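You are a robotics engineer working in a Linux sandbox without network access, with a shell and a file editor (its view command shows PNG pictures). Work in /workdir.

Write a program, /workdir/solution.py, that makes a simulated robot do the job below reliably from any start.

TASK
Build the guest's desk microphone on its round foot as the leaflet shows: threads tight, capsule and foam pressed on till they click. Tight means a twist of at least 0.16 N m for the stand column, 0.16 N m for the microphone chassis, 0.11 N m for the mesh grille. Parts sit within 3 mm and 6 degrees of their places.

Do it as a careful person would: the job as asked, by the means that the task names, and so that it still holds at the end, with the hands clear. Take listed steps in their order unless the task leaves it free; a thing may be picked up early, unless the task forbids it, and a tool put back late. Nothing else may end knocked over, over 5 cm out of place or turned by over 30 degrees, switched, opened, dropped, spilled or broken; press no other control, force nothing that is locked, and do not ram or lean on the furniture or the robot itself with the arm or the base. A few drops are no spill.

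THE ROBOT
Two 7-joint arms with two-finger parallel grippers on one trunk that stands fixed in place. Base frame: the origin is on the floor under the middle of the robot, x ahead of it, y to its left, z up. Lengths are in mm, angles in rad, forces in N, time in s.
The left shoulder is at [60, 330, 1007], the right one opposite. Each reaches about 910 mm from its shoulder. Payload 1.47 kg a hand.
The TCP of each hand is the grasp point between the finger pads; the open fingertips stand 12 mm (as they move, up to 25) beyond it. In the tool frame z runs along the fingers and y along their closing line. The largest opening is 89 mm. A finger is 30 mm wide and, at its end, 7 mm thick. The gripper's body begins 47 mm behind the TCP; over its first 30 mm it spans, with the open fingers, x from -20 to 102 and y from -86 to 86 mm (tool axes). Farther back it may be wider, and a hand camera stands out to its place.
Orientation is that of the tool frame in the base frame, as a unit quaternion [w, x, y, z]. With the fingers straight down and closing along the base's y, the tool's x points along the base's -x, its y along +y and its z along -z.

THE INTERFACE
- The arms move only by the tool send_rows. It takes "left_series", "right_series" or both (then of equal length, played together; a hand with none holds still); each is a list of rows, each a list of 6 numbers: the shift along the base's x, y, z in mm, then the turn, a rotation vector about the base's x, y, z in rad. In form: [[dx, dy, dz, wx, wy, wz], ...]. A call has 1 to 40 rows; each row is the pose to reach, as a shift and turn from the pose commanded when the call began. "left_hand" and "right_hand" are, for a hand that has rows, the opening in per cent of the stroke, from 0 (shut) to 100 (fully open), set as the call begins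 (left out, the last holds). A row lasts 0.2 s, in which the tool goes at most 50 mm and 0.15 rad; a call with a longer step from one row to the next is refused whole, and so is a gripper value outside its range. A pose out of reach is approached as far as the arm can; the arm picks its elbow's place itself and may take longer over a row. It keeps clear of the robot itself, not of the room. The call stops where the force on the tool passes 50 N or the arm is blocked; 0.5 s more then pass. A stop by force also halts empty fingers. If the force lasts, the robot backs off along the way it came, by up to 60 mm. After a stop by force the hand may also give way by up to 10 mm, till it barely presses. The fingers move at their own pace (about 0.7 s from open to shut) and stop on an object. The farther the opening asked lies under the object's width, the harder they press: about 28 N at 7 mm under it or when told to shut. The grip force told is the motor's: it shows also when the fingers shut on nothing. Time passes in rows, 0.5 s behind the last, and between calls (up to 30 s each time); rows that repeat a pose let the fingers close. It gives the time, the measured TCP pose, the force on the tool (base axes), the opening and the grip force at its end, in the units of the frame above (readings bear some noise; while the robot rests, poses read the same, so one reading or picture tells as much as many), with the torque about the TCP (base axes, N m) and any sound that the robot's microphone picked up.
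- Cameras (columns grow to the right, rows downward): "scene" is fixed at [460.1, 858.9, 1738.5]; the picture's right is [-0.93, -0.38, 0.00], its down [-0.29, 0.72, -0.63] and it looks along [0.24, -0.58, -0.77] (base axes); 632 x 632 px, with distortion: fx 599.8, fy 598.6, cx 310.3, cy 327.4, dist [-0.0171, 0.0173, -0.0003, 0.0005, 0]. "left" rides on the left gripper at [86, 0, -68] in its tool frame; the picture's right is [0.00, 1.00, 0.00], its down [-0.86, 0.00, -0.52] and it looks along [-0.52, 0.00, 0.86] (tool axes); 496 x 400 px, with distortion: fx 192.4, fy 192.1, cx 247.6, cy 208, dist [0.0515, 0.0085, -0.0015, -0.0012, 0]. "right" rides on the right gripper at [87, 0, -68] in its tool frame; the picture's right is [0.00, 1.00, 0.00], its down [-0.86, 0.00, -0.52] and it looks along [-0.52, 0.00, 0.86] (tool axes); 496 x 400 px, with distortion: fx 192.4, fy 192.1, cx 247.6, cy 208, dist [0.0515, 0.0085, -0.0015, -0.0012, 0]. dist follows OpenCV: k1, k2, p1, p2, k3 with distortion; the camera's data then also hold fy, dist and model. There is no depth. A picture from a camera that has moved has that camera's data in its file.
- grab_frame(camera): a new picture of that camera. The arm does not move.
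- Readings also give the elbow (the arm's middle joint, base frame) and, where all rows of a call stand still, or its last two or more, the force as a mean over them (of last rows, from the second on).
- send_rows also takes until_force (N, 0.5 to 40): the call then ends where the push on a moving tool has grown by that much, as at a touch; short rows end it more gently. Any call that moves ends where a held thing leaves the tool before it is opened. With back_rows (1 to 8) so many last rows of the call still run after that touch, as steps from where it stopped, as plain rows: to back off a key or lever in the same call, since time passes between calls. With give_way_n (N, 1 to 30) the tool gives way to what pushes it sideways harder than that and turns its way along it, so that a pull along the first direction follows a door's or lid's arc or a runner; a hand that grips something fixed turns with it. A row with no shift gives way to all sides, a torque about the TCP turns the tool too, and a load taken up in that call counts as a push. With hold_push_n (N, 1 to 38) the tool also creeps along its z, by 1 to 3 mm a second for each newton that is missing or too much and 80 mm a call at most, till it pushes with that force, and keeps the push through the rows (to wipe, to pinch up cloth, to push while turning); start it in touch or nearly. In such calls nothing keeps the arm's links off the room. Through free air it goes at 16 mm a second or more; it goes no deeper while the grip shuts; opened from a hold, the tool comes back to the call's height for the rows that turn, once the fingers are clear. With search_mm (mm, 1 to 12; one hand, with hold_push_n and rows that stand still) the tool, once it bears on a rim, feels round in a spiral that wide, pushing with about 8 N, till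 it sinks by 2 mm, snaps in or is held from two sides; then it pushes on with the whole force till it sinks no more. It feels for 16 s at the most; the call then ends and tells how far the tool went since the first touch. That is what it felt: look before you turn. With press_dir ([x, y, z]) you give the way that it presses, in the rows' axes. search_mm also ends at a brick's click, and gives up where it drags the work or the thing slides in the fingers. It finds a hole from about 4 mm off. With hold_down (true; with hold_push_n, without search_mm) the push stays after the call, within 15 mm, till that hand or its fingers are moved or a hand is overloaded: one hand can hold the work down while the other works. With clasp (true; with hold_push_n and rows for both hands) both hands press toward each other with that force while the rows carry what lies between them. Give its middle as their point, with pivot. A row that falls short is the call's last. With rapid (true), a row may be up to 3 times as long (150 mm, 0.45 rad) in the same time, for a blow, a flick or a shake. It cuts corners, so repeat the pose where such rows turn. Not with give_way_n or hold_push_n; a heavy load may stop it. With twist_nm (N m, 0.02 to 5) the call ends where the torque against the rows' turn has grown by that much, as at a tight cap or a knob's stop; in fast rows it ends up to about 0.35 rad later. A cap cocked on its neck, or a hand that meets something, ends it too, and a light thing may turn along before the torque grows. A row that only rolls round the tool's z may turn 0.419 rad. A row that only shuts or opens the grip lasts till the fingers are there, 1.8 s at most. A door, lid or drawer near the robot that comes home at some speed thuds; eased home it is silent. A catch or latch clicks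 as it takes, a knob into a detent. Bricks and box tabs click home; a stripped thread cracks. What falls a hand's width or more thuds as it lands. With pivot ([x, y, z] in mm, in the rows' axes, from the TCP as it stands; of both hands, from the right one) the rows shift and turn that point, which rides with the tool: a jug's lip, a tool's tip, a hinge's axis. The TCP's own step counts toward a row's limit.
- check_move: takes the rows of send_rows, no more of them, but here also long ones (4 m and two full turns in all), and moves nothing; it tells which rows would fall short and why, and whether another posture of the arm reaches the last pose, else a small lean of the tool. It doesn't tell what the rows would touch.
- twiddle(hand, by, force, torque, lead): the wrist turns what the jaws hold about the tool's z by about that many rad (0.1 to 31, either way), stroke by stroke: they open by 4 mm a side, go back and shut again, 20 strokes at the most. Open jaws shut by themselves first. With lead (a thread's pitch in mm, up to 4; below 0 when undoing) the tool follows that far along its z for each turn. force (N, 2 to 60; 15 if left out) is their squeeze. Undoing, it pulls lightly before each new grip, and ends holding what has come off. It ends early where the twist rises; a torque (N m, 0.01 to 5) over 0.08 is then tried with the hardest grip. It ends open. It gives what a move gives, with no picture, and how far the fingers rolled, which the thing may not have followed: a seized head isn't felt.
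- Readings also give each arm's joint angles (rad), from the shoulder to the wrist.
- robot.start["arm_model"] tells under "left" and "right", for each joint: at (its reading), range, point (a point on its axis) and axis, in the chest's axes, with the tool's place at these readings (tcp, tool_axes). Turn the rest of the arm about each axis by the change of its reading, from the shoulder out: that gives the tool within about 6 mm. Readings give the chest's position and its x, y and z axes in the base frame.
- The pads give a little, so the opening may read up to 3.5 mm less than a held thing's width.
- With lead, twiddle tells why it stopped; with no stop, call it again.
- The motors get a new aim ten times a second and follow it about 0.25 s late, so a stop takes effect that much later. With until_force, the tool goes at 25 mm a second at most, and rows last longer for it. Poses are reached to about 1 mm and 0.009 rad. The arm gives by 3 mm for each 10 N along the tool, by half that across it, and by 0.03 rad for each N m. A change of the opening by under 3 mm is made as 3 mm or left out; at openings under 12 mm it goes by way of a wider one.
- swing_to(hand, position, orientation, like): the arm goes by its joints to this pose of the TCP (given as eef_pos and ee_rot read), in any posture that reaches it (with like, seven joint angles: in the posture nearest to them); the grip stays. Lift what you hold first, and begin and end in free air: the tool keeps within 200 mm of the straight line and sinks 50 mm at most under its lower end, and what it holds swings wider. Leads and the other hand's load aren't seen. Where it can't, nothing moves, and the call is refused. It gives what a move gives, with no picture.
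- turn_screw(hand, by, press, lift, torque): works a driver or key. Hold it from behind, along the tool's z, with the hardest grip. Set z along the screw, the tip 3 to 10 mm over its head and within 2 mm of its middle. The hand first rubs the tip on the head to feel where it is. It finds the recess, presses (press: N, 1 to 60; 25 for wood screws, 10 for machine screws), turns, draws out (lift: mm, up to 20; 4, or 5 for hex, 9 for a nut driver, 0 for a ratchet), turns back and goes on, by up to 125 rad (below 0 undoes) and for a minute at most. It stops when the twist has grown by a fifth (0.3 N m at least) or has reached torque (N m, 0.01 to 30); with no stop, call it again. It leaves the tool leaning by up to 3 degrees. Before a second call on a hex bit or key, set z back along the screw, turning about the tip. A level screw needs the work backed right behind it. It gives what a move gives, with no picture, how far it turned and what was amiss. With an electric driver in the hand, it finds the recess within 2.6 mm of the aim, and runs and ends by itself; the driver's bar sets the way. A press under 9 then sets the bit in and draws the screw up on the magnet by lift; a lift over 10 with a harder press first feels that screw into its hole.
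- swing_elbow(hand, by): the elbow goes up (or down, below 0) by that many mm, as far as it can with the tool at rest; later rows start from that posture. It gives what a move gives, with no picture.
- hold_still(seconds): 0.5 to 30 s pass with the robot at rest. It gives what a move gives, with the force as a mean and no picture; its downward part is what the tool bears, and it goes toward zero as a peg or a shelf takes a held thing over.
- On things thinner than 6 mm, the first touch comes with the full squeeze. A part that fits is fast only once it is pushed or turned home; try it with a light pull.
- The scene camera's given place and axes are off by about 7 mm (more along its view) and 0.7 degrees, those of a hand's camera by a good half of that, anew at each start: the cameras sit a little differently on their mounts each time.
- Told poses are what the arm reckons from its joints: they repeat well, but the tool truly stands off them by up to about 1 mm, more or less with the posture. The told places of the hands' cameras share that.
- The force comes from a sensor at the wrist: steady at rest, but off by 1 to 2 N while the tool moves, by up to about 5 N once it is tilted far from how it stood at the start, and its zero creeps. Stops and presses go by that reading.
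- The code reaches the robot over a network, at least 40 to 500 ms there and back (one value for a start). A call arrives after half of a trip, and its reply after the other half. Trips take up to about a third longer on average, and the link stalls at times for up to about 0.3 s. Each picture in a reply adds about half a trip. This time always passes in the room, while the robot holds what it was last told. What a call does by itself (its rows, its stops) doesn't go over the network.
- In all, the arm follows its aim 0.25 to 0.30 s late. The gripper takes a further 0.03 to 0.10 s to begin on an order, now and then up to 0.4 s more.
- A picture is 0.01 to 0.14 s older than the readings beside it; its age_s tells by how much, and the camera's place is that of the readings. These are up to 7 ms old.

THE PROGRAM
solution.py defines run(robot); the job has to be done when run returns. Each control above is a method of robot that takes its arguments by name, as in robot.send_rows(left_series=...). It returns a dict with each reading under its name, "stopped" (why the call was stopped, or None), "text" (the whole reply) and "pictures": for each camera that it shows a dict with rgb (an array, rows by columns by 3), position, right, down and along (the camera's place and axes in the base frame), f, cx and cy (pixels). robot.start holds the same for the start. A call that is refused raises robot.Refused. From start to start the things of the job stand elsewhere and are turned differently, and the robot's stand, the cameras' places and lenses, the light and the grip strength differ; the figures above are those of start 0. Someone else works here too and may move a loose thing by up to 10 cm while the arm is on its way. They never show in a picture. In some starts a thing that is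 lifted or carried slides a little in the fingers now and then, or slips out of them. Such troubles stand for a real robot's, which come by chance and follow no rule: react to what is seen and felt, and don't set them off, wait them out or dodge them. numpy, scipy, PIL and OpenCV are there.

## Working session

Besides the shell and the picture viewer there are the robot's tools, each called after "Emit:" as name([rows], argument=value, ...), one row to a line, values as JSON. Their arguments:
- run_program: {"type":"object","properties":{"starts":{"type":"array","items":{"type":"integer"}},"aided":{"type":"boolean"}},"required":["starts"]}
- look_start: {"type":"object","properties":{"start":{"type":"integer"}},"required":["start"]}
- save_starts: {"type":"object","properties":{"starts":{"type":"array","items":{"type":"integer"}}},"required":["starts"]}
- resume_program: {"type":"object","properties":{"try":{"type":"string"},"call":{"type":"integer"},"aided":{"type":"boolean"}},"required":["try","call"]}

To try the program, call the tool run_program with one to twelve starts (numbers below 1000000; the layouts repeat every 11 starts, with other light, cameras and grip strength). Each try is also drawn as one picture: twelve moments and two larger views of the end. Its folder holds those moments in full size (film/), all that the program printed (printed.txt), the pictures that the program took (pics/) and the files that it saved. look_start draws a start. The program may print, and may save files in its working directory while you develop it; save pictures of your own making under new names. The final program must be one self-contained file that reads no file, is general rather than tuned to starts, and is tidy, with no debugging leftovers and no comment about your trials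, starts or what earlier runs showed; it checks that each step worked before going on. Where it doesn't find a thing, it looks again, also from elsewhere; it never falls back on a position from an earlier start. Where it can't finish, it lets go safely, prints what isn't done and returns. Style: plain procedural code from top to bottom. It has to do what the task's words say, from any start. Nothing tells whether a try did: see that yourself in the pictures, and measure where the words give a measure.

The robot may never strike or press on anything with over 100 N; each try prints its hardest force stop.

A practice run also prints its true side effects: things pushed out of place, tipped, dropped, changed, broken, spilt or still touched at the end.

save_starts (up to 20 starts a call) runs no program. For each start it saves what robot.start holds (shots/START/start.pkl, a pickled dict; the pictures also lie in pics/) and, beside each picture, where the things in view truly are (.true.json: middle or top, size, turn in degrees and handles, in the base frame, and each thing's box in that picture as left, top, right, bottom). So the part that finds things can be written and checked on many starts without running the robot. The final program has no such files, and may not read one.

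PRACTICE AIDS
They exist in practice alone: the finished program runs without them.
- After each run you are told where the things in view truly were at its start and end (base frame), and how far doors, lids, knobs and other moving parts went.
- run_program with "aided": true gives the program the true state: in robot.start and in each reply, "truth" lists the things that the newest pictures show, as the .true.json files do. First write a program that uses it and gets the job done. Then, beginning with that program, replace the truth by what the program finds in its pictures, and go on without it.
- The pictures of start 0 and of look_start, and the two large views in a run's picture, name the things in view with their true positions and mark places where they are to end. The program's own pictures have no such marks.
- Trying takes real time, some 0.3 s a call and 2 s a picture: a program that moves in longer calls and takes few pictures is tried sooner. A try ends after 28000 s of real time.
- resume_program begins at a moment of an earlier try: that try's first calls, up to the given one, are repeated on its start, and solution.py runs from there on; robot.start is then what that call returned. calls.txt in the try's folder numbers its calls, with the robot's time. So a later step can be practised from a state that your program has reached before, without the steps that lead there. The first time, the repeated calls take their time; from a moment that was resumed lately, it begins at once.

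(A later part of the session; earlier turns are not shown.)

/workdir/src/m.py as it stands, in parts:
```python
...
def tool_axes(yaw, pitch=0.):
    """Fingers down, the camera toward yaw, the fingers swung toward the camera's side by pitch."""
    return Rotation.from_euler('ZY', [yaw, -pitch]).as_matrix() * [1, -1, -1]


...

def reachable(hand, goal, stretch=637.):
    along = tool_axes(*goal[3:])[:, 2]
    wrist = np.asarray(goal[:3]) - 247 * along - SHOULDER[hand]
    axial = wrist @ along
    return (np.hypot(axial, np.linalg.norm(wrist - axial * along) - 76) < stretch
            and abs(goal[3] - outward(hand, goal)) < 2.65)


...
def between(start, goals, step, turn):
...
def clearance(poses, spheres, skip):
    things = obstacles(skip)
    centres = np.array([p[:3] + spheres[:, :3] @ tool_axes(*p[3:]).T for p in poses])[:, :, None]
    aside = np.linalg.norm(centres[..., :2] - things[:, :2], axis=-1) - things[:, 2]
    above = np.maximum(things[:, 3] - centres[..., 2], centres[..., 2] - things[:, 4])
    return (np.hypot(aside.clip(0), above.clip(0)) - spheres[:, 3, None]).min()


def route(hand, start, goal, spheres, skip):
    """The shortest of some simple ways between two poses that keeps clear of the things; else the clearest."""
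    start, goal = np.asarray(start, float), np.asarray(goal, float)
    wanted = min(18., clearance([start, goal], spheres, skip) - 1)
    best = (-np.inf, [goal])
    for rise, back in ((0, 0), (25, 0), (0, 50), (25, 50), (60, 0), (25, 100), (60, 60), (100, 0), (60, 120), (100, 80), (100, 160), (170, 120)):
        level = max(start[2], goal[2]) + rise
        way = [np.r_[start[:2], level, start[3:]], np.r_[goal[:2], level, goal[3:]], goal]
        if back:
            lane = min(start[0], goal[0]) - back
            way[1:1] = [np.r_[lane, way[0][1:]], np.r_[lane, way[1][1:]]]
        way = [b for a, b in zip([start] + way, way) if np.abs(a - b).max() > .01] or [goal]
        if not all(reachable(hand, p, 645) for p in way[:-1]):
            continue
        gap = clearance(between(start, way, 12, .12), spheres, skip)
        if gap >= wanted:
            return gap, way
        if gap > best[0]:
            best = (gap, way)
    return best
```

Emit:
run_program(starts=[27,24], aided=true)

```text
start 27: the program crashed; ended at 23 s after 16 calls; force stops 0; side effects: none; picture: runs/015_start27/film.png
truly, at the start (base frame, mm): damper ring middle [614.0, 232.0, 759.0], turned -88.0 degrees; logo cube middle [607.0, 442.0, 772.0], turned -88.0 degrees; shock mount middle [703.0, 405.0, 775.0], turned -88.0 degrees; preamp board middle [634.0, -333.0, 781.0], turned -93.0 degrees; body sleeve middle [638.0, -233.0, 786.0], turned -93.0 degrees; pop screen middle [729.0, 229.0, 868.0], turned -88.0 degrees; stand column middle [610.0, 337.0, 795.0], turned -88.0 degrees; microphone chassis middle [643.0, -134.0, 798.0], turned -93.0 degrees; microphone capsule middle [743.0, -139.0, 769.0], turned -93.0 degrees; mesh grille middle [738.0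, -239.0, 779.0], turned -93.0 degrees; foam windscreen middle [732.0, -339.0, 781.0], turned -93.0 degrees; music fader middle [630.0, -685.0, 788.0], slid to 0.0 (shut 0.0, open 60.0); host fader middle [690.0, -635.0, 788.0], slid to 60.0 (shut 0.0, open 60.0); guest fader middle [690.0, -585.0, 788.0], slid to 60.0 (shut 0.0, open 60.0); host mute button middle [722.0, -635.0, 783.0], slid to -0.0 (shut 0.0, open 2.0); jingle button middle [722.0, -685.0, 783.0], slid to -0.0 (shut 0.0, open 2.0)
truly, at the end (base frame, mm): damper ring middle [614.0, 232.0, 759.0], turned -88.0 degrees; logo cube middle [607.0, 442.0, 772.0], turned -88.0 degrees; shock mount middle [703.0, 405.0, 775.0], turned -88.0 degrees; preamp board middle [634.0, -333.0, 781.0], turned -93.0 degrees; body sleeve middle [638.0, -233.0, 786.0], turned -93.0 degrees; pop screen middle [729.0, 229.0, 868.0], turned -88.0 degrees; stand column middle [610.0, 337.0, 795.0], turned -88.0 degrees; microphone chassis middle [643.0, -134.0, 798.0], turned -93.0 degrees; microphone capsule middle [743.0, -139.0, 769.0], turned -93.0 degrees; mesh grille middle [738.0, -239.0, 779.0], turned -93.0 degrees; foam windscreen middle [732.0, -339.0, 781.0], turned -93.0 degrees; stand parts tray middle [665.0, 344.0, 762.0], turned -88.0 degrees; microphone parts tray middle [688.0, -236.0, 758.0], turned -93.0 degrees
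truly, parts that move: music fader slides from 0 (shut) to 60 (open) mm: 0 at the start, 0 to 0 on the way, 0 at the end; host fader slides from 0 (shut) to 60 (open) mm: 60 at the start, 60 to 60 on the way, 60 at the end; guest fader slides from 0 (shut) to 60 (open) mm: 60 at the start, 60 to 60 on the way, 60 at the end; host mute button slides from 0 (shut) to 2 (open) mm: -0 at the start, -0 to -0 on the way, -0 at the end; jingle button slides from 0 (shut) to 2 (open) mm: -0 at the start, -0 to -0 on the way, -0 at the end; guest mute button slides from 0 (shut) to 2 (open) mm: -0 at the start, -0 to -0 on the way, -0 at the end; guest boom swivel turns from 0 (shut) to 40 (open) degrees: -0 at the start, -0 to -0 on the way, -0 at the end; host boom swivel turns from 0 (shut) to 40 (open) degrees: -0 at the start, -0 to -0 on the way, -0 at the end
[-0.857, -0.492, 0.625, 2.253, 0.44, 0.991, -0.428] 4.2
[-0.862, -0.497, 0.628, 2.257, 0.445, 0.988, -0.429] 9.3
Traceback (most recent call last):
  File "solution.py", line 199, in run
    try: run1(robot)
         ~~~~^^^^^^^
  File "solution.py", line 222, in run1
    travel(h, [fx + off[0], fy + off[1], 835, a, pitch], 40); snap(h, 'foot_hover'); fx, fy, _ = state['foot']
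    ~~~~~~^^^^^^^^^^^^^^^^^^^^^^^^^^^^^^^^^^^^^^^^^^^^^^^^^^
  File "solution.py", line 181, in travel
    if gap < 5: print('   tight', round(gap), np.round(goal, 1))
                                  ~~~~~^^^^^
OverflowError: cannot convert float infinity to integer

start 24: the program ran to its end; ended at 315 s after 227 calls; force stops 0; side effects: none; picture: runs/015_start24/film.png
truly, at the start (base frame, mm): damper ring middle [534.0, 164.0, 759.0], turned -85.0 degrees; logo cube middle [516.0, 373.0, 772.0], turned -85.0 degrees; shock mount middle [614.0, 341.0, 775.0], turned -85.0 degrees; preamp board middle [524.0, -373.0, 781.0], turned -94.0 degrees; body sleeve middle [530.0, -274.0, 786.0], turned -94.0 degrees; pop screen middle [649.0, 166.0, 868.0], turned -85.0 degrees; stand column middle [525.0, 269.0, 795.0], turned -85.0 degrees; microphone chassis middle [538.0, -174.0, 798.0], turned -94.0 degrees; microphone capsule middle [638.0, -182.0, 769.0], turned -94.0 degrees; mesh grille middle [630.0, -281.0, 779.0], turned -94.0 degrees; foam windscreen middle [622.0, -381.0, 781.0], turned -94.0 degrees; stand parts tray middle [579.0, 278.0, 762.0], turned -85.0 degrees; microphone parts tray middle [580.0, -277.0, 758.0], turned -94.0 degrees; guest boom swivel middle [754.0, 171.0, 847.0], turned to -0.0 degrees (shut 0.0, open 40.0); round stand foot middle [620.0, 0.0, 772.0], turned -90.0 degrees; host boom swivel middle [764.0, -187.0, 847.0], turned to -0.0 degrees (shut 0.0, open 40.0)
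truly, at the end (base frame, mm): damper ring middle [534.0, 163.0, 759.0], turned -84.0 degrees; shock mount middle [614.0, 340.0, 775.0], turned -86.0 degrees; preamp board middle [523.0, -374.0, 781.0], turned -94.0 degrees; body sleeve middle [513.0, -317.0, 786.0], turned -93.0 degrees; pop screen middle [649.0, 167.0, 868.0], turned -85.0 degrees; stand column middle [525.0, 268.0, 795.0], turned -85.0 degrees; microphone chassis middle [538.0, -174.0, 798.0], turned -94.0 degrees; microphone capsule middle [638.0, -182.0, 769.0], turned -94.0 degrees; mesh grille middle [630.0, -281.0, 779.0], turned -94.0 degrees; foam windscreen middle [622.0, -381.0, 781.0], turned -94.0 degrees; microphone parts tray middle [580.0, -277.0, 758.0], turned -94.0 degrees; stand parts tray middle [579.0, 278.0, 762.0], turned -85.0 degrees; binder clip middle [760.0, -290.0, 758.0], turned -70.0 degrees; guest boom swivel middle [754.0, 171.0, 847.0], turned to -0.0 degrees (shut 0.0, open 40.0); host boom swivel middle [764.0, -187.0, 847.0], turned to -0.0 degrees (shut 0.0, open 40.0); highlighter middle [752.0, 419.0, 758.0], turned 8.0 degrees
truly, parts that move: guest boom swivel turns from 0 (shut) to 40 (open) degrees: -0 at the start, -0 to -0 on the way, -0 at the end; host boom swivel turns from 0 (shut) to 40 (open) degrees: -0 at the start, -0 to -0 on the way, -0 at the end; dial turns from 0 (shut) to 355 (open) degrees: 0 at the start, 0 to 0 on the way, 0 at the end; guest fader slides from 0 (shut) to 60 (open) mm: 60 at the start, 60 to 60 on the way, 60 at the end
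[-0.859, -0.497, 0.627, 2.258, 0.44, 0.986, -0.431] 4.1
[-0.864, -0.499, 0.628, 2.257, 0.449, 0.99, -0.435] 8.6
t 21.6 36
ring [-2.4  0. ] ([1.4, -0.2, 19.7], 53, 0, 40.0) = = =
column [-2.4  0. ] ([0.1, -0.2, 16.8], 53, 0, 24.1) = = =
cube [0.1 0. ] ([-0.2, 0.6, 24.3], -90, 0, 52.2) = = =
mount [1.7 0. ] ([-0.5, 0.5, 27.1], 179, 1, 36.3) = = =
chassis [-0.1  0. ] ([-0.1, 0.2, 31.5], -90, 0, 39.2) = = =
board [1.5 0. ] ([-0.5, -0.8, 36.3], -180, 0, 2.2) ([-1.0, 0.2, 36.2], 180, 0, 2.2) ([-1.1, 0.0, 35.9], 180, 0, 2.2) =
   MOVED sleeve [-1.8e+01 -4.2e+01  2.0e-02]
sleeve [1.6 0. ] ([-0.1, -0.3, 29.7], 176, 0, 48.1) = = =
capsule [2.4 0. ] ([0.4, -0.4, 26.5], 128, 0, 31.4) = = =
grille [1. 0.] ([-0.3, 0.7, 11.3], -151, 0, 48.1) = = =
foam [1. 0.] ([0.8, -0.2, 14.3], -152, 0, 56.2) = = =
t 315.4 565
```

```bash
cd /workdir; ls -la --time-style=full-iso runs/015_start27 runs/015_start24 | cut -c24-; head -30 runs/015_start24/calls.txt | cut -c1-150; ls runs/015_start24/pics | head -5; du -sh runs; df -h . | tail -1
```

```text
nt     4096 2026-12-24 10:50:38.992914758 +0000 .
nt     4096 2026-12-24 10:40:46.084889750 +0000 ..
nt     4860 1970-01-01 00:00:00.000000000 +0000 calls.txt
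nt     4096 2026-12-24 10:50:38.956914757 +0000 film
nt  1178399 1970-01-01 00:00:00.000000000 +0000 film.png
nt     4096 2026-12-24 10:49:45.804711292 +0000 pics
nt      809 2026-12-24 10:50:11.780913610 +0000 printed.txt
nt 14511007 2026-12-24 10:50:11.796913611 +0000 shots.pkl
nt    13131 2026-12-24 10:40:45.691335623 +0000 solution.py



nt    4096 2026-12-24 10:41:36.780891889 +0000 .
nt    4096 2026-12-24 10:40:46.084889750 +0000 ..
nt     310 1970-01-01 00:00:00.000000000 +0000 calls.txt
nt    4096 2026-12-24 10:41:36.772891888 +0000 film
nt  953106 1970-01-01 00:00:00.000000000 +0000 film.png
nt    4096 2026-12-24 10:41:23.473195907 +0000 pics
nt     866 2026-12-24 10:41:26.901101379 +0000 printed.txt
nt 1857938 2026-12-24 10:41:26.901101379 +0000 shots.pkl
nt   13131 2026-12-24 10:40:46.094583342 +0000 solution.py
1 0.8 s send_rows
2 4.1 s swing_to
3 5.0 s send_rows
4 8.6 s swing_to
5 8.7 s grab_frame
6 10.2 s send_rows
7 10.3 s grab_frame
8 12.1 s send_rows
9 12.2 s grab_frame
10 14.3 s send_rows
11 14.4 s grab_frame
12 15.9 s send_rows
13 16.0 s grab_frame
14 18.6 s send_rows
15 18.7 s grab_frame
16 21.6 s send_rows
17 24.7 s send_rows
18 24.8 s grab_frame
19 26.3 s send_rows
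20 26.4 s grab_frame
21 28.3 s send_rows
22 28.4 s grab_frame
23 31.4 s send_rows
24 31.5 s grab_frame
25 32.8 s send_rows
26 32.9 s grab_frame
27 35.6 s send_rows
28 35.8 s grab_frame
29 36.9 s send_rows
30 37.7 s send_rows
000_left.json
000_left.png
000_right.json
000_right.png
000_scene.json
169M	runs
/dev/vda        252G  1.6G   80G   2% /
```

```bash
cd /workdir/w; cat >> lib.py <<'E'
def shots(run):
    S=pickle.load(open(glob.glob(f'/workdir/runs/{run}*/shots.pkl')[0] if '/' not in run else run,'rb'))
    for p in S: p['rgb']=cv2.imdecode(p['rgb'],1)
    return S
def sheet(ims,n=3,f='/workdir/w/a.png',s=1.0):
    ims=[cv2.resize(i[:,:,::-1],None,fx=s,fy=s,interpolation=cv2.INTER_CUBIC) for i in ims]
    n=min(n,len(ims))
    while len(ims)%n: ims.append(ims[0]*0)
    cv2.imwrite(f,np.vstack([np.hstack(ims[i:i+n]) for i in range(0,len(ims),n)]))
E
python3 -c "
from lib import *
S=shots('015_start24'); print([p['tag'] for p in S])
sheet([p['rgb'] for p in S if p['tag'][:2] in('ov','sc')]+[p['rgb'] for p in S if p['tag']=='cal'][:3],4)
"
```

```text
['ov0', 'ov1', 'ov2', 'ov0', 'ov1', 'ov2', 'cal', 'cal', 'cal', 'cal', 'cal', 'ring_hover', 'ring_grip', 'ring_over', 'column_hover', 'column_grip', 'column_over', 'cube_hover', 'cube_grip', 'cube_over', 'mount_hover', 'mount_grip', 'mount_over', 'screen_a', 'screen_b', 'screen_c', 'cal', 'cal', 'cal', 'cal', 'cal', 'chassis_hover', 'chassis_grip', 'chassis_over', 'board_hover', 'board_grip', 'board_over', 'sleeve_hover', 'sleeve_hover', 'sleeve_grip', 'sleeve_over', 'capsule_hover', 'capsule_grip', 'capsule_over', 'grille_hover', 'grille_grip', 'grille_over', 'foam_hover', 'foam_grip', 'foam_over']
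```

View /workdir/w/a.png

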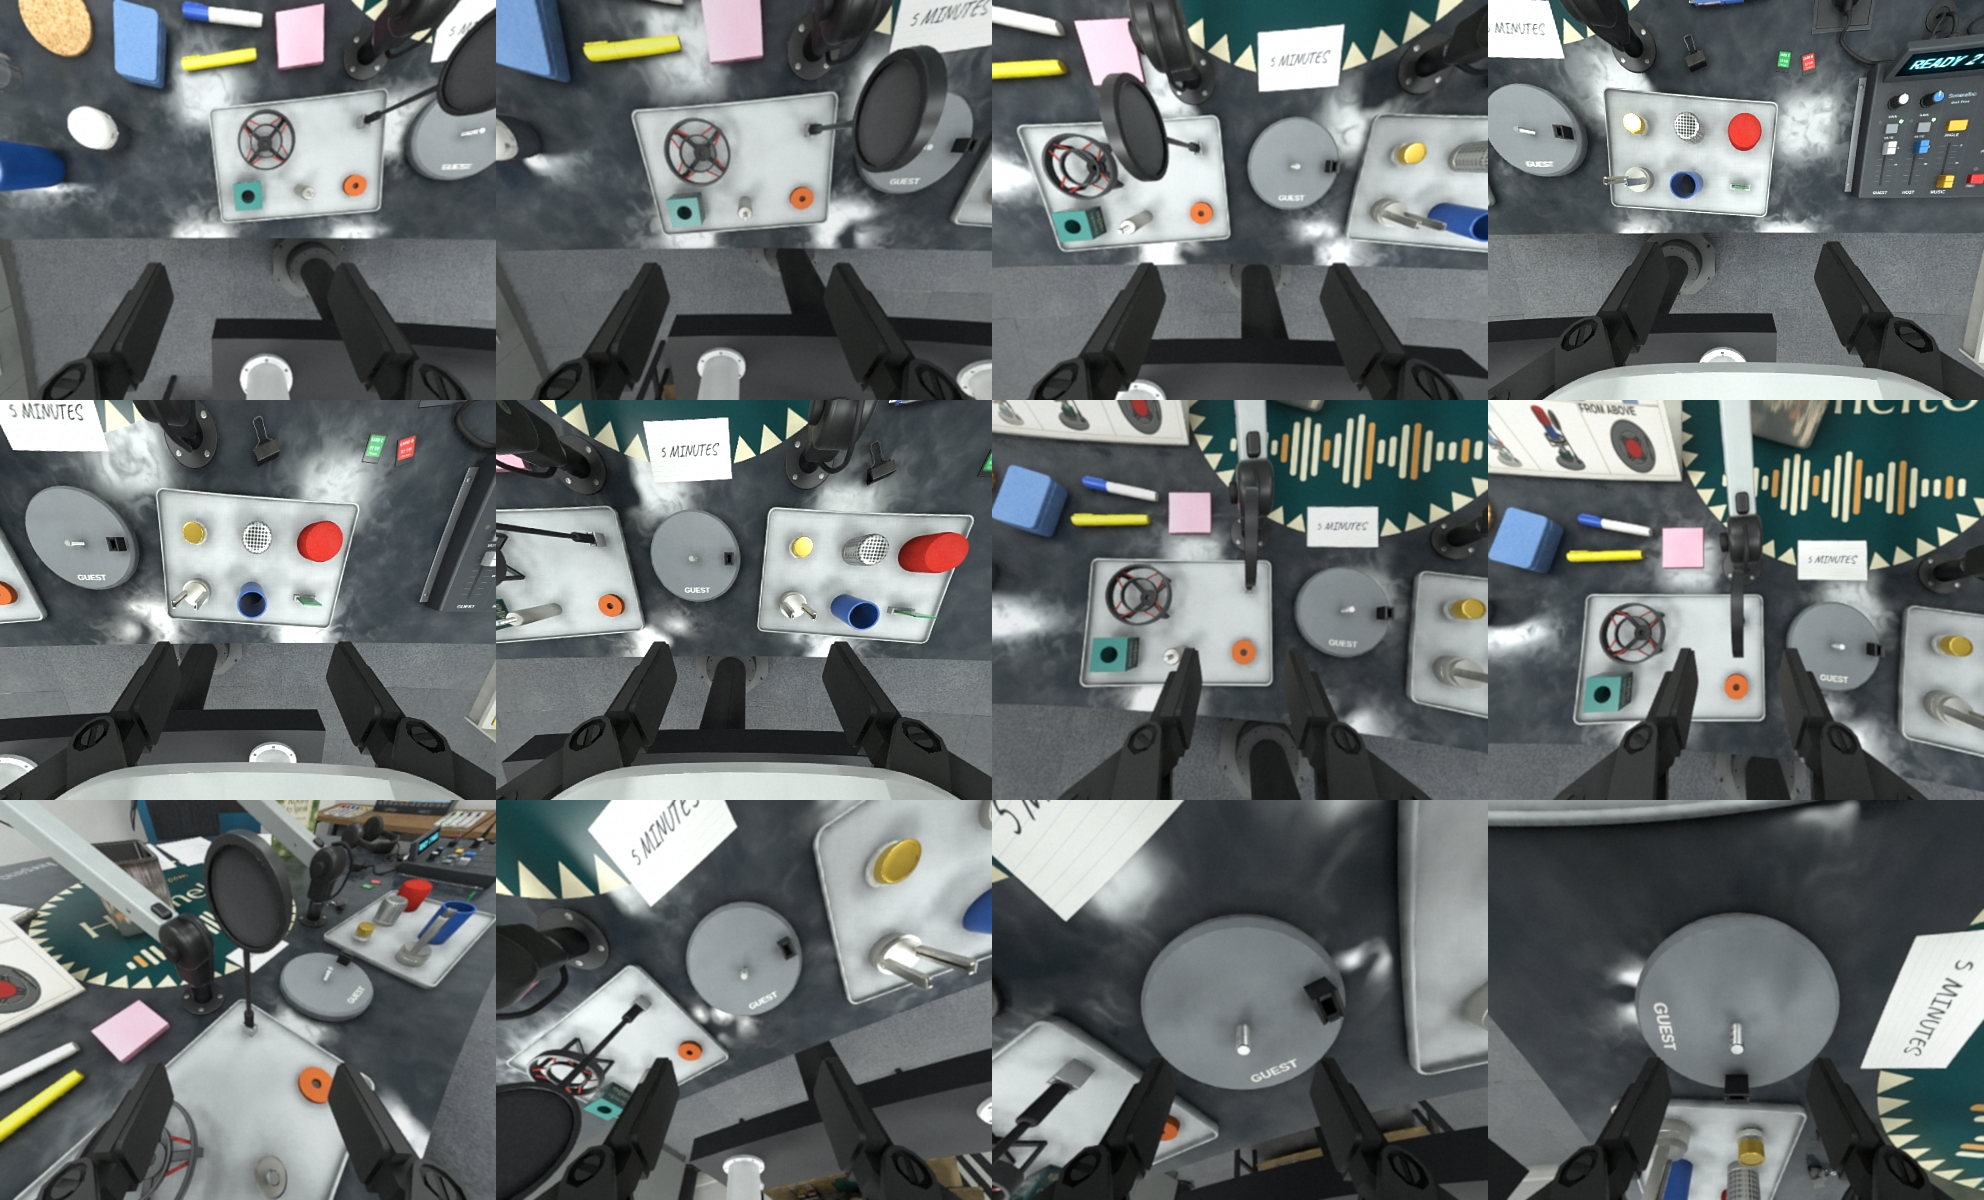

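```bash
cd /workdir/src; python3 - <<'E'
s=open('m.py').read()
i=s.index('def route(')
s=s[:i]+'''def route(hand, start, goal, spheres, skip):
    """The shortest of some simple ways between two poses that keeps clear of the things; else the clearest."""
    start, goal = np.asarray(start, float), np.asarray(goal, float)
    ways = []
    for level in [start[2], start[2] + 30, *np.arange(goal[2], 1080, 30)]:
        first, last = np.r_[start[:2], level, start[3:]], np.r_[goal[:2], level, goal[3:]]
        ways += [[last], [first, last]]
        for lane in min(start[0], goal[0]) - np.array([0, 50, 100, 160]):
            ways.append([first, np.r_[lane, first[1:]], np.r_[lane, last[1:]], last])
    ways = [[b for a, b in zip([start] + way, way + [goal]) if np.abs(a - b).max() > .01] or [goal] for way in ways]
    ways = [way for way in ways if all(reachable(hand, p, 645, 3.) for p in way[:-1])]
    ways.sort(key=lambda way: len(between(start, way, 10, .035)))
    wanted = min(20., clearance([start, goal], spheres, skip) - 1)
    gaps = []
    for way in ways:
        gaps.append(clearance(between(start, way, 12, .12), spheres, skip))
        if gaps[-1] >= wanted:
            break
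    return max(gaps), ways[np.argmax(gaps)]
'''
s=s.replace("def reachable(hand, goal, stretch=637.):","def reachable(hand, goal, stretch=637., twist=2.65):").replace("< 2.65)","< twist)")
s=s.replace('''    return Rotation.from_euler('ZY', [yaw, -pitch]).as_matrix() * [1, -1, -1]''','''    c, s, cp, sp = np.cos(yaw), np.sin(yaw), np.cos(pitch), np.sin(pitch)
    return np.array([[c * cp, s, c * sp], [s * cp, -c, s * sp], [sp, 0, -cp]])''')
open('m.py','w').write(s)
import numpy as np
from scipy.spatial.transform import Rotation
exec(s)
print(np.abs(tool_axes(.7,.4)-Rotation.from_euler('ZY', [.7, -.4]).as_matrix() * [1, -1, -1]).max())
E
cat m.py x1.py > ../solution.py
```

```text
1.1102230246251565e-16
```

Emit:
run_program(starts=[22,23,25,26,27,28,29,30,31,32], aided=true)

```text
start 22: the program ran to its end; ended at 325 s after 230 calls; force stops 0; side effects: none; picture: runs/016_start22/film.png
truly, at the start (base frame, mm): damper ring middle [583.0, 150.0, 759.0], turned -87.0 degrees; logo cube middle [572.0, 360.0, 772.0], turned -87.0 degrees; shock mount middle [669.0, 325.0, 775.0], turned -87.0 degrees; preamp board middle [580.0, -376.0, 781.0], turned -95.0 degrees; body sleeve middle [587.0, -276.0, 786.0], turned -95.0 degrees; pop screen middle [698.0, 149.0, 868.0], turned -87.0 degrees; stand column middle [577.0, 255.0, 795.0], turned -87.0 degrees; microphone chassis middle [596.0, -177.0, 798.0], turned -95.0 degrees; microphone capsule middle [695.0, -185.0, 769.0], turned -95.0 degrees; mesh grille middle [687.0, -285.0, 779.0], turned -95.0 degrees; foam windscreen middle [679.0, -384.0, 781.0], turned -95.0 degrees; microphone parts tray middle [637.0, -281.0, 758.0], turned -95.0 degrees; stand parts tray middle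 [632.0, 263.0, 762.0], turned -87.0 degrees; round stand foot middle [670.0, 0.0, 772.0], turned -90.0 degrees; host boom swivel middle [814.0, -187.0, 847.0], turned to -0.0 degrees (shut 0.0, open 40.0); guest boom swivel middle [804.0, 171.0, 847.0], turned to -0.0 degrees (shut 0.0, open 40.0)
truly, at the end (base frame, mm): damper ring middle [583.0, 150.0, 759.0], turned -87.0 degrees; logo cube middle [572.0, 360.0, 772.0], turned -87.0 degrees; shock mount middle [669.0, 324.0, 775.0], turned -87.0 degrees; preamp board middle [579.0, -376.0, 781.0], turned -93.0 degrees; body sleeve middle [586.0, -276.0, 786.0], turned -95.0 degrees; pop screen middle [698.0, 150.0, 868.0], turned -87.0 degrees; stand column middle [577.0, 254.0, 795.0], turned -87.0 degrees; microphone chassis middle [595.0, -177.0, 798.0], turned -95.0 degrees; microphone capsule middle [695.0, -185.0, 769.0], turned -94.0 degrees; mesh grille middle [687.0, -284.0, 779.0], turned -94.0 degrees; foam windscreen middle [678.0, -384.0, 781.0], turned -94.0 degrees; microphone parts tray middle [637.0, -281.0, 758.0], turned -95.0 degrees; stand parts tray middle [632.0, 263.0, 762.0], turned -87.0 degrees; guest fader middle [640.0, -635.0, 788.0], slid to 60.0 (shut 0.0, open 60.0); binder clip middle [810.0, -290.0, 758.0], turned -70.0 degrees; guest boom swivel middle [804.0, 171.0, 847.0], turned to -0.0 degrees (shut 0.0, open 40.0)
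truly, parts that move: host boom swivel turns from 0 (shut) to 40 (open) degrees: -0 at the start, -0 to -0 on the way, -0 at the end; guest boom swivel turns from 0 (shut) to 40 (open) degrees: -0 at the start, -0 to -0 on the way, -0 at the end; dial turns from 0 (shut) to 355 (open) degrees: 0 at the start, 0 to 0 on the way, 0 at the end; guest fader slides from 0 (shut) to 60 (open) mm: 60 at the start, 60 to 60 on the way, 60 at the end; guest mute button slides from 0 (shut) to 2 (open) mm: -0 at the start, -0 to -0 on the way, -0 at the end
[-0.855, -0.496, 0.621, 2.257, 0.44, 0.988, -0.431] 4.2
[-0.855, -0.497, 0.623, 2.257, 0.442, 0.988, -0.431] 8.4
pulled right 0 (np.float64(670.0), np.float64(0.0)) 626 [624.0, 1.0, 772.0] -90.0
t 34.8 50
ring [-2.4  0. ] ([0.1, -0.2, 20.6], 51, 0, 40.0) = = =
column [-2.4  0. ] ([0.3, -0.3, 17.1], 51, 0, 24.0) = = =
cube [0.1 0. ] ([0.4, 0.1, 24.9], -90, 0, 52.0) = = =
mount [1.6 0. ] ([-1.1, -0.2, 26.7], 180, 1, 36.5) = = ([-0.8, -0.4, 27.5], -180, 1, 36.5)
chassis [-0.1  0. ] ([0.2, -0.0, 32.5], -90, 0, 38.8) = = =
board [1.5 0. ] ([0.3, -0.7, 37.3], 180, 0, 2.5) ([-0.4, 0.2, 39.7], 180, 0, 2.5) ([0.0, -0.4, 39.5], 180, 0, 2.5) ([0.3, -0.8, 39.7], 180, 0, 2.5)
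sleeve [1.4 0. ] ([-0.7, -0.4, 29.9], -175, 0, 47.5) = = =
capsule [2.6 0. ] ([-0.1, -0.0, 27.8], 116, 0, 31.2) = = ([-0.6, 0.6, 31.8], 117, 1, 31.2)
grille [2.4 0. ] ([0.5, -0.5, 12.2], 127, 0, 47.5) = = =
foam [2.4 0. ] ([0.6, 0.5, 14.2], 128, 0, 56.0) = = =
t 324.7 527

start 23: the program crashed; ended at 281 s after 219 calls; force stops 0; side effects: mic foam is still touched; picture: runs/016_start23/film.png
truly, at the start (base frame, mm): damper ring middle [569.0, 247.0, 759.0], turned -92.0 degrees; logo cube middle [575.0, 457.0, 772.0], turned -92.0 degrees; shock mount middle [669.0, 414.0, 775.0], turned -92.0 degrees; preamp board middle [591.0, -312.0, 781.0], turned -91.0 degrees; body sleeve middle [591.0, -212.0, 786.0], turned -91.0 degrees; pop screen middle [683.0, 236.0, 868.0], turned -92.0 degrees; stand column middle [572.0, 352.0, 795.0], turned -92.0 degrees; microphone chassis middle [593.0, -112.0, 798.0], turned -91.0 degrees; microphone capsule middle [693.0, -114.0, 769.0], turned -91.0 degrees; mesh grille middle [691.0, -214.0, 779.0], turned -91.0 degrees; foam windscreen middle [690.0, -314.0, 781.0], turned -91.0 degrees; stand parts tray middle [627.0, 355.0, 762.0], turned -92.0 degrees; music fader middle [580.0, -685.0, 788.0], slid to 0.0 (shut 0.0, open 60.0); guest boom swivel middle [804.0, 221.0, 847.0], turned to -0.0 degrees (shut 0.0, open 40.0); guest fader middle [640.0, -585.0, 788.0], slid to 60.0 (shut 0.0, open 60.0); host fader middle [640.0, -635.0, 788.0], slid to 60.0 (shut 0.0, open 60.0)
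truly, at the end (base frame, mm): damper ring middle [568.0, 247.0, 759.0], turned -91.0 degrees; logo cube middle [575.0, 457.0, 772.0], turned -92.0 degrees; shock mount middle [669.0, 415.0, 775.0], turned -92.0 degrees; preamp board middle [592.0, -312.0, 781.0], turned -91.0 degrees; body sleeve middle [592.0, -212.0, 786.0], turned -91.0 degrees; pop screen middle [683.0, 237.0, 868.0], turned -92.0 degrees; stand column middle [571.0, 352.0, 795.0], turned -92.0 degrees; microphone chassis middle [593.0, -112.0, 798.0], turned -91.0 degrees; microphone capsule middle [693.0, -114.0, 769.0], turned -95.0 degrees; mesh grille middle [693.0, -214.0, 779.0], turned -92.0 degrees; foam windscreen middle [601.0, 29.0, 890.0], turned -114.0 degrees; round stand foot middle [595.0, 52.0, 772.0], turned -89.0 degrees; stand parts tray middle [627.0, 355.0, 762.0], turned -92.0 degrees; host boom swivel middle [814.0, -137.0, 847.0], turned to -0.0 degrees (shut 0.0, open 40.0); index card middle [830.0, 50.0, 750.0], its own corners [[789.0, 111.0, 750.0], [795.0, -16.0, 750.0], [871.0, -12.0, 750.0], [865.0, 115.0, 750.0]], 100% lying open; guest boom swivel middle [804.0, 221.0, 847.0], turned to -0.0 degrees (shut 0.0, open 40.0)
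truly, parts that move: music fader slides from 0 (shut) to 60 (open) mm: 0 at the start, 0 to 0 on the way, 0 at the end; guest boom swivel turns from 0 (shut) to 40 (open) degrees: -0 at the start, -0 to -0 on the way, -0 at the end; guest fader slides from 0 (shut) to 60 (open) mm: 60 at the start, 60 to 60 on the way, 60 at the end; host fader slides from 0 (shut) to 60 (open) mm: 60 at the start, 60 to 60 on the way, 60 at the end; guest mute button slides from 0 (shut) to 2 (open) mm: -0 at the start, -0 to -0 on the way, -0 at the end; host boom swivel turns from 0 (shut) to 40 (open) degrees: -0 at the start, -0 to -0 on the way, -0 at the end; guest gain knob turns from 0 (shut) to 270 (open) degrees: 135 at the start, 135 to 135 on the way, 135 at the end; dial turns from 0 (shut) to 355 (open) degrees: 0 at the start, 0 to 0 on the way, 0 at the end
[-0.862, -0.496, 0.628, 2.255, 0.445, 0.991, -0.436] 4.3
[-0.857, -0.496, 0.625, 2.258, 0.44, 0.986, -0.429] 9.2
pulled left 0 (np.float64(670.0), np.float64(50.0)) 594 [595.0, 52.0, 772.0] -89.0
t 33.2 54
ring [-2.6  0. ] ([-0.4, 0.9, 19.8], 58, 1, 39.1) = = =
column [-2.6  0. ] ([-0.5, 0.4, 18.0], 57, 1, 24.0) = = =
cube [-0.  0.] ([-0.1, -0.3, 24.8], -90, 0, 52.4) = = =
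mount [1.5 0. ] ([-0.3, -0.2, 27.3], -180, 1, 36.4) = = =
chassis [-0.  0.] ([0.1, -0.4, 32.2], -90, 0, 38.9) = = ([0.1, 0.1, 34.9], -90, 0, 38.9)
   ! lift ['stopped in row 4 (right hand): the held thing left the tool; the commanded pose is now the'] [591.1, -311.8, 877.8] [-0.428, 0.337, 0.504, 1.923, -0.201, 0.929, 1.761]
board [-1.6  0. ] ([0.2, 0.9, 37.1], 0, 1, 2.4) ([0.2, 0.4, 96.8], 0, 3, 0.0) ([363.5, -1.5, 147.1], 0, 3, 0.0) ([0.3, -1.0, 97.3], 0, 3, 0.0)
sleeve [-1.6  0. ] ([-0.1, 0.2, 28.5], 1, 0, 48.0) = = =
capsule [-2.2  0. ] ([0.1, 0.5, 27.6], 36, 1, 31.6) = ([0.7, 0.7, 27.7], 31, 1, 31.6) ([-0.3, 0.4, 27.9], 31, 0, 31.6)
grille [-2.4  0. ] ([0.3, 0.3, 11.7], 46, 0, 47.2) = ([-0.4, 0.2, 7.7], 45, 0, 47.2) ([-0.1, 0.4, 7.4], 45, 0, 47.2)
Traceback (most recent call last):
  File "solution.py", line 199, in run
    try: run1(robot)
         ~~~~^^^^^^^
  File "solution.py", line 247, in run1
    travel(h, g + [0, 0, 60, 0, 0], None, n, load, 30); i3 = inhand(h, n)
    ~~~~~~^^^^^^^^^^^^^^^^^^^^^^^^^^^^^^^^^^^^^^^^^^^^
  File "solution.py", line 182, in travel
    move(h, way, opening, step); note('travel', h)
    ~~~~^^^^^^^^^^^^^^^^^^^^^^^
  File "solution.py", line 83, in move
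    reply = send(hand, rows[1:], opening, **options)
  File "solution.py", line 59, in send
    state['reply'] = state['robot'].send_rows(**options)
                     ~~~~~~~~~~~~~~~~~~~~~~~~^^^^^^^^^^^
Refused: row 1 steps farther than a row can; nothing moved

start 25: the program ran to its end; ended at 353 s after 221 calls; force stops 0; side effects: none; picture: runs/016_start25/film.png
truly, at the start (base frame, mm): damper ring middle [576.0, 193.0, 759.0], turned -94.0 degrees; logo cube middle [592.0, 402.0, 772.0], turned -94.0 degrees; shock mount middle [684.0, 355.0, 775.0], turned -94.0 degrees; preamp board middle [578.0, -397.0, 781.0], turned -84.0 degrees; body sleeve middle [566.0, -298.0, 786.0], turned -84.0 degrees; pop screen middle [690.0, 177.0, 868.0], turned -94.0 degrees; stand column middle [584.0, 298.0, 795.0], turned -94.0 degrees; microphone chassis middle [556.0, -198.0, 798.0], turned -84.0 degrees; microphone capsule middle [655.0, -188.0, 769.0], turned -84.0 degrees; mesh grille middle [666.0, -287.0, 779.0], turned -84.0 degrees; foam windscreen middle [676.0, -387.0, 781.0], turned -84.0 degrees; microphone parts tray middle [616.0, -293.0, 758.0], turned -84.0 degrees; host boom swivel middle [814.0, -187.0, 847.0], turned to -0.0 degrees (shut 0.0, open 40.0); round stand foot middle [670.0, 0.0, 772.0], turned -90.0 degrees; stand parts tray middle [639.0, 298.0, 762.0], turned -94.0 degrees; binder clip middle [810.0, -290.0, 758.0], turned -70.0 degrees
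truly, at the end (base frame, mm): damper ring middle [576.0, 194.0, 759.0], turned -83.0 degrees; logo cube middle [591.0, 403.0, 772.0], turned -94.0 degrees; shock mount middle [684.0, 355.0, 775.0], turned -95.0 degrees; preamp board middle [519.0, -39.0, 751.0], turned -174.0 degrees; body sleeve middle [566.0, -299.0, 786.0], turned -85.0 degrees; pop screen middle [690.0, 178.0, 868.0], turned -94.0 degrees; stand column middle [584.0, 298.0, 795.0], turned -94.0 degrees; microphone chassis middle [556.0, -199.0, 798.0], turned -83.0 degrees; microphone capsule middle [655.0, -188.0, 769.0], turned -88.0 degrees; mesh grille middle [666.0, -287.0, 779.0], turned -81.0 degrees; foam windscreen middle [678.0, -386.0, 781.0], turned -87.0 degrees; microphone parts tray middle [616.0, -293.0, 758.0], turned -84.0 degrees; stand parts tray middle [639.0, 298.0, 762.0], turned -94.0 degrees; guest fader middle [640.0, -635.0, 788.0], slid to 60.0 (shut 0.0, open 60.0); binder clip middle [810.0, -290.0, 758.0], turned -70.0 degrees; guest boom swivel middle [804.0, 171.0, 847.0], turned to -0.0 degrees (shut 0.0, open 40.0)
truly, parts that move: host boom swivel turns from 0 (shut) to 40 (open) degrees: -0 at the start, -0 to -0 on the way, -0 at the end; dial turns from 0 (shut) to 355 (open) degrees: 0 at the start, 0 to 0 on the way, 0 at the end; guest boom swivel turns from 0 (shut) to 40 (open) degrees: -0 at the start, -0 to -0 on the way, -0 at the end; guest fader slides from 0 (shut) to 60 (open) mm: 60 at the start, 60 to 60 on the way, 60 at the end; guest mute button slides from 0 (shut) to 2 (open) mm: -0 at the start, -0 to -0 on the way, -0 at the end
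[-0.853, -0.496, 0.621, 2.255, 0.44, 0.991, -0.426] 4.3
[-0.86, -0.497, 0.627, 2.258, 0.447, 0.986, -0.433] 9.1
pulled right 0 (np.float64(670.0), np.float64(0.0)) 626 [623.0, 1.0, 772.0] -90.0
t 39.2 60
ring [-2.6  0. ] ([0.5, 0.3, 20.2], 55, 0, 39.8) = = ([0.3, 0.3, 20.2], 66, 0, 37.8)
column [-2.6  0. ] ([-0.0, 1.3, 17.2], 55, 0, 24.2) = = =
cube [-0.1  0. ] ([0.3, -0.5, 24.0], -90, 0, 51.9) = ([0.4, 0.1, 28.2], -90, 0, 51.9) ([0.8, -0.2, 28.0], -90, 1, 51.9)
   tight 0 [684.  355.  834.    1.5   0. ]
mount [1.5 0. ] ([-0.0, 0.2, 26.9], 179, 1, 36.3) = = =
chassis [0.1 0. ] ([-0.3, -0.2, 32.6], -90, 0, 38.6) = = =
   ! travel ['stopped in row 4 (right hand): the held thing left the tool; the commanded pose is now the'] [610.7, -106.0, 928.9] [-0.161, 0.548, 0.707, 1.545, -0.374, 1.183, 2.079]
board [-1.5  0. ] ([0.9, -0.2, 37.7], 0, 0, 2.3) = = ([-75.3, 84.8, 174.6], -89, 92, 0.0)
sleeve [-1.4  0. ] ([-0.4, 0.0, 29.8], -4, 0, 48.0) = = =
capsule [-0.8  0. ] ([-0.3, -0.1, 26.7], -38, 0, 31.6) = = ([-0.6, -0.7, 27.4], -43, 1, 31.6)
grille [-2.2  0. ] ([0.4, 0.6, 11.4], 42, 0, 47.2) ([-0.4, 0.5, 6.9], 44, 0, 47.2) ([-0.2, 0.4, 7.4], 45, 0, 47.2) ([-0.3, -0.2, 7.0], 45, 0, 47.2)
foam [-2.4  0. ] ([0.0, -0.0, 13.7], 54, 1, 56.6) = ([0.0, 0.6, 19.2], 51, 0, 56.2) ([-0.4, -0.2, 19.5], 51, 0, 56.2)
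t 352.6 589

start 26: the program ran to its end; ended at 382 s after 221 calls; force stops 0; side effects: none; picture: runs/016_start26/film.png
truly, at the start (base frame, mm): damper ring middle [635.0, 113.0, 759.0], turned -89.0 degrees; logo cube middle [633.0, 323.0, 772.0], turned -89.0 degrees; shock mount middle [728.0, 284.0, 775.0], turned -89.0 degrees; preamp board middle [611.0, -454.0, 781.0], turned -88.0 degrees; body sleeve middle [606.0, -354.0, 786.0], turned -88.0 degrees; pop screen middle [750.0, 107.0, 868.0], turned -89.0 degrees; stand column middle [634.0, 218.0, 795.0], turned -89.0 degrees; microphone chassis middle [603.0, -254.0, 798.0], turned -88.0 degrees; microphone capsule middle [703.0, -251.0, 769.0], turned -88.0 degrees; mesh grille middle [706.0, -351.0, 779.0], turned -88.0 degrees; foam windscreen middle [709.0, -451.0, 781.0], turned -88.0 degrees; microphone parts tray middle [656.0, -352.0, 758.0], turned -88.0 degrees; stand parts tray middle [689.0, 224.0, 762.0], turned -89.0 degrees; host boom swivel middle [864.0, -237.0, 847.0], turned to -0.0 degrees (shut 0.0, open 40.0); round stand foot middle [720.0, -50.0, 772.0], turned -90.0 degrees
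truly, at the end (base frame, mm): damper ring middle [635.0, 113.0, 759.0], turned -88.0 degrees; logo cube middle [633.0, 322.0, 772.0], turned -89.0 degrees; shock mount middle [728.0, 284.0, 775.0], turned -90.0 degrees; preamp board middle [609.0, -454.0, 781.0], turned -87.0 degrees; body sleeve middle [588.0, -354.0, 786.0], turned -90.0 degrees; pop screen middle [750.0, 108.0, 868.0], turned -89.0 degrees; stand column middle [634.0, 217.0, 795.0], turned -89.0 degrees; microphone chassis middle [603.0, -254.0, 798.0], turned -88.0 degrees; microphone capsule middle [704.0, -250.0, 769.0], turned -88.0 degrees; mesh grille middle [707.0, -351.0, 779.0], turned -88.0 degrees; foam windscreen middle [710.0, -451.0, 781.0], turned -89.0 degrees; microphone parts tray middle [657.0, -352.0, 758.0], turned -88.0 degrees; stand parts tray middle [689.0, 224.0, 762.0], turned -89.0 degrees; round stand foot middle [636.0, -49.0, 772.0], turned -90.0 degrees; dial middle [730.0, 580.0, 798.0], turned to 0.0 degrees (shut 0.0, open 355.0); kitchen timer middle [730.0, 580.0, 767.0], turned -80.0 degrees
truly, parts that move: host boom swivel turns from 0 (shut) to 40 (open) degrees: -0 at the start, -0 to -0 on the way, -0 at the end; dial turns from 0 (shut) to 355 (open) degrees: 0 at the start, 0 to 0 on the way, 0 at the end; guest boom swivel turns from 0 (shut) to 40 (open) degrees: -0 at the start, -0 to -0 on the way, -0 at the end; guest fader slides from 0 (shut) to 60 (open) mm: 60 at the start, 60 to 60 on the way, 60 at the end; guest mute button slides from 0 (shut) to 2 (open) mm: -0 at the start, -0 to -0 on the way, -0 at the end
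[-0.857, -0.497, 0.625, 2.258, 0.438, 0.986, -0.428] 4.7
[-0.86, -0.497, 0.627, 2.255, 0.442, 0.991, -0.433] 9.6
pulled right 0.15 (np.float64(720.0), np.float64(-50.0)) 636 [636.0, -49.0, 772.0] -90.0
t 44.6 56
ring [-2.6  0. ] ([0.8, -0.7, 19.9], 61, 0, 38.8) = = =
column [-2.6  0. ] ([-0.1, 0.1, 17.5], 60, 1, 24.0) = = =
cube [0. 0.] ([-0.4, 0.9, 23.1], -90, 0, 52.0) = ([-0.7, 0.3, 29.1], -90, 0, 52.0) ([-0.5, 0.5, 28.0], -90, 0, 52.0)
mount [1.6 0. ] ([-0.8, 0.3, 26.8], 179, 1, 36.4) = = =
chassis [0. 0.] ([0.3, 0.3, 32.2], -90, 0, 38.8) = = =
board [1.6 0. ] ([0.3, 0.2, 36.8], -180, 1, 2.4) = ([0.1, -0.3, 39.3], 180, 0, 2.4) ([0.1, -0.2, 38.9], -180, 0, 2.4)
   ! lift ['stopped in row 5 (right hand): the held thing left the tool; the commanded pose is now the'] [606.9, -354.6, 875.9] [-0.89, 0.576, 0.997, 1.827, -0.559, 1.049, -1.272]
sleeve [1.6 0. ] ([-0.2, 0.5, 28.2], -180, 0, 48.0) ([1.8, -3.7, 89.9], 180, 0, 16.0) ([-302.1, -40.3, 139.3], 180, 0, 0.0) ([0.4, -3.8, 89.1], 179, 0, 0.0)
capsule [2.4 0. ] ([-0.1, -0.2, 27.5], 134, 0, 31.2) = = =
grille [2. 0.] ([-0.6, 0.0, 11.0], 158, 0, 47.6) = = =
foam [2.2 0. ] ([0.2, 0.1, 13.9], 146, 0, 56.0) = = =
t 382.2 586

start 27: the program ran to its end; ended at 318 s after 225 calls; force stops 0; side effects: none; picture: runs/016_start27/film.png
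truly, at the start (base frame, mm): damper ring middle [614.0, 232.0, 759.0], turned -88.0 degrees; logo cube middle [607.0, 442.0, 772.0], turned -88.0 degrees; shock mount middle [703.0, 405.0, 775.0], turned -88.0 degrees; preamp board middle [634.0, -333.0, 781.0], turned -93.0 degrees; body sleeve middle [638.0, -233.0, 786.0], turned -93.0 degrees; pop screen middle [729.0, 229.0, 868.0], turned -88.0 degrees; stand column middle [610.0, 337.0, 795.0], turned -88.0 degrees; microphone chassis middle [643.0, -134.0, 798.0], turned -93.0 degrees; microphone capsule middle [743.0, -139.0, 769.0], turned -93.0 degrees; mesh grille middle [738.0, -239.0, 779.0], turned -93.0 degrees; foam windscreen middle [732.0, -339.0, 781.0], turned -93.0 degrees; music fader middle [630.0, -685.0, 788.0], slid to 0.0 (shut 0.0, open 60.0); host fader middle [690.0, -635.0, 788.0], slid to 60.0 (shut 0.0, open 60.0); guest fader middle [690.0, -585.0, 788.0], slid to 60.0 (shut 0.0, open 60.0); host mute button middle [722.0, -635.0, 783.0], slid to -0.0 (shut 0.0, open 2.0); jingle button middle [722.0, -685.0, 783.0], slid to -0.0 (shut 0.0, open 2.0)
truly, at the end (base frame, mm): damper ring middle [613.0, 232.0, 759.0], turned -87.0 degrees; logo cube middle [607.0, 441.0, 772.0], turned -89.0 degrees; shock mount middle [703.0, 405.0, 775.0], turned -88.0 degrees; preamp board middle [635.0, -333.0, 781.0], turned -93.0 degrees; body sleeve middle [640.0, -233.0, 786.0], turned -98.0 degrees; pop screen middle [729.0, 230.0, 868.0], turned -88.0 degrees; stand column middle [610.0, 337.0, 795.0], turned -88.0 degrees; microphone chassis middle [644.0, -134.0, 798.0], turned -93.0 degrees; microphone capsule middle [745.0, -139.0, 769.0], turned -96.0 degrees; mesh grille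 middle [740.0, -239.0, 779.0], turned -93.0 degrees; foam windscreen middle [733.0, -338.0, 781.0], turned -93.0 degrees; stand parts tray middle [665.0, 344.0, 762.0], turned -88.0 degrees; microphone parts tray middle [689.0, -236.0, 758.0], turned -93.0 degrees; round stand foot middle [593.0, 52.0, 772.0], turned -90.0 degrees; guest fader middle [690.0, -585.0, 788.0], slid to 60.0 (shut 0.0, open 60.0); guest mute button middle [722.0, -585.0, 783.0], slid to -0.0 (shut 0.0, open 2.0)
truly, parts that move: music fader slides from 0 (shut) to 60 (open) mm: 0 at the start, 0 to 0 on the way, 0 at the end; host fader slides from 0 (shut) to 60 (open) mm: 60 at the start, 60 to 60 on the way, 60 at the end; guest fader slides from 0 (shut) to 60 (open) mm: 60 at the start, 60 to 60 on the way, 60 at the end; host mute button slides from 0 (shut) to 2 (open) mm: -0 at the start, -0 to -0 on the way, -0 at the end; jingle button slides from 0 (shut) to 2 (open) mm: -0 at the start, -0 to -0 on the way, -0 at the end; guest mute button slides from 0 (shut) to 2 (open) mm: -0 at the start, -0 to -0 on the way, -0 at the end; guest boom swivel turns from 0 (shut) to 40 (open) degrees: -0 at the start, -0 to -0 on the way, -0 at the end; host boom swivel turns from 0 (shut) to 40 (open) degrees: -0 at the start, -0 to -0 on the way, -0 at the end
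[-0.855, -0.497, 0.623, 2.258, 0.443, 0.988, -0.433] 4.2
[-0.853, -0.501, 0.621, 2.262, 0.445, 0.984, -0.431] 9.3
pulled left 0.15 (np.float64(720.0), np.float64(50.0)) 594 [593.0, 52.0, 772.0] -90.0
t 38.9 54
ring [-2.6  0. ] ([-0.2, -0.2, 20.7], 61, 0, 38.7) = = =
column [-2.6  0. ] ([0.1, 0.3, 16.6], 61, 0, 23.7) = = =
cube [0. 0.] ([-0.3, -0.7, 24.2], -90, 0, 52.0) = = =
mount [-1.5  0. ] ([-0.6, 0.2, 27.7], 0, 1, 36.5) = = =
chassis [-0.1  0. ] ([0.1, 0.5, 32.2], -90, 0, 38.7) = = =
board [-1.6  0. ] ([-0.8, -0.6, 37.2], 0, 1, 2.4) = = =
sleeve [-1.6  0. ] ([-0.0, -0.4, 29.2], -1, 1, 48.0) ([-1.3, -0.5, 29.6], -6, 1, 47.7) ([-1.1, -0.3, 29.3], -6, 1, 47.7) ([-0.9, -0.1, 29.2], -6, 1, 47.7)
capsule [-2.2 -0.2] ([4.0, -0.6, 27.4], 33, 1, 31.7) = ([4.4, -0.1, 28.6], 30, 0, 31.7) ([4.0, -1.0, 27.9], 30, 0, 31.7)
grille [-2.4  0. ] ([1.0, -0.4, 11.8], 45, 0, 47.2) = = =
foam [-2.4  0. ] ([-0.7, -0.6, 14.0], 45, 0, 56.3) = ([-1.2, 0.7, 18.4], 45, 2, 56.3) ([-0.8, 0.5, 18.3], 45, 2, 56.3)
t 317.9 513

start 28: the program ran to its end; ended at 394 s after 218 calls; force stops 0; side effects: none; picture: runs/016_start28/film.png
truly, at the start (base frame, mm): damper ring middle [570.0, 209.0, 759.0], turned -86.0 degrees; logo cube middle [555.0, 419.0, 772.0], turned -86.0 degrees; shock mount middle [653.0, 386.0, 775.0], turned -86.0 degrees; preamp board middle [563.0, -330.0, 781.0], turned -88.0 degrees; body sleeve middle [558.0, -230.0, 786.0], turned -88.0 degrees; pop screen middle [685.0, 211.0, 868.0], turned -86.0 degrees; stand column middle [563.0, 314.0, 795.0], turned -86.0 degrees; microphone chassis middle [554.0, -130.0, 798.0], turned -88.0 degrees; microphone capsule middle [654.0, -126.0, 769.0], turned -88.0 degrees; mesh grille middle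 [658.0, -226.0, 779.0], turned -88.0 degrees; foam windscreen middle [662.0, -326.0, 781.0], turned -88.0 degrees; music fader middle [580.0, -685.0, 788.0], slid to 0.0 (shut 0.0, open 60.0); host fader middle [640.0, -635.0, 788.0], slid to 60.0 (shut 0.0, open 60.0); guest fader middle [640.0, -585.0, 788.0], slid to 60.0 (shut 0.0, open 60.0); stand parts tray middle [617.0, 323.0, 762.0], turned -86.0 degrees; host mute button middle [672.0, -635.0, 783.0], slid to -0.0 (shut 0.0, open 2.0)
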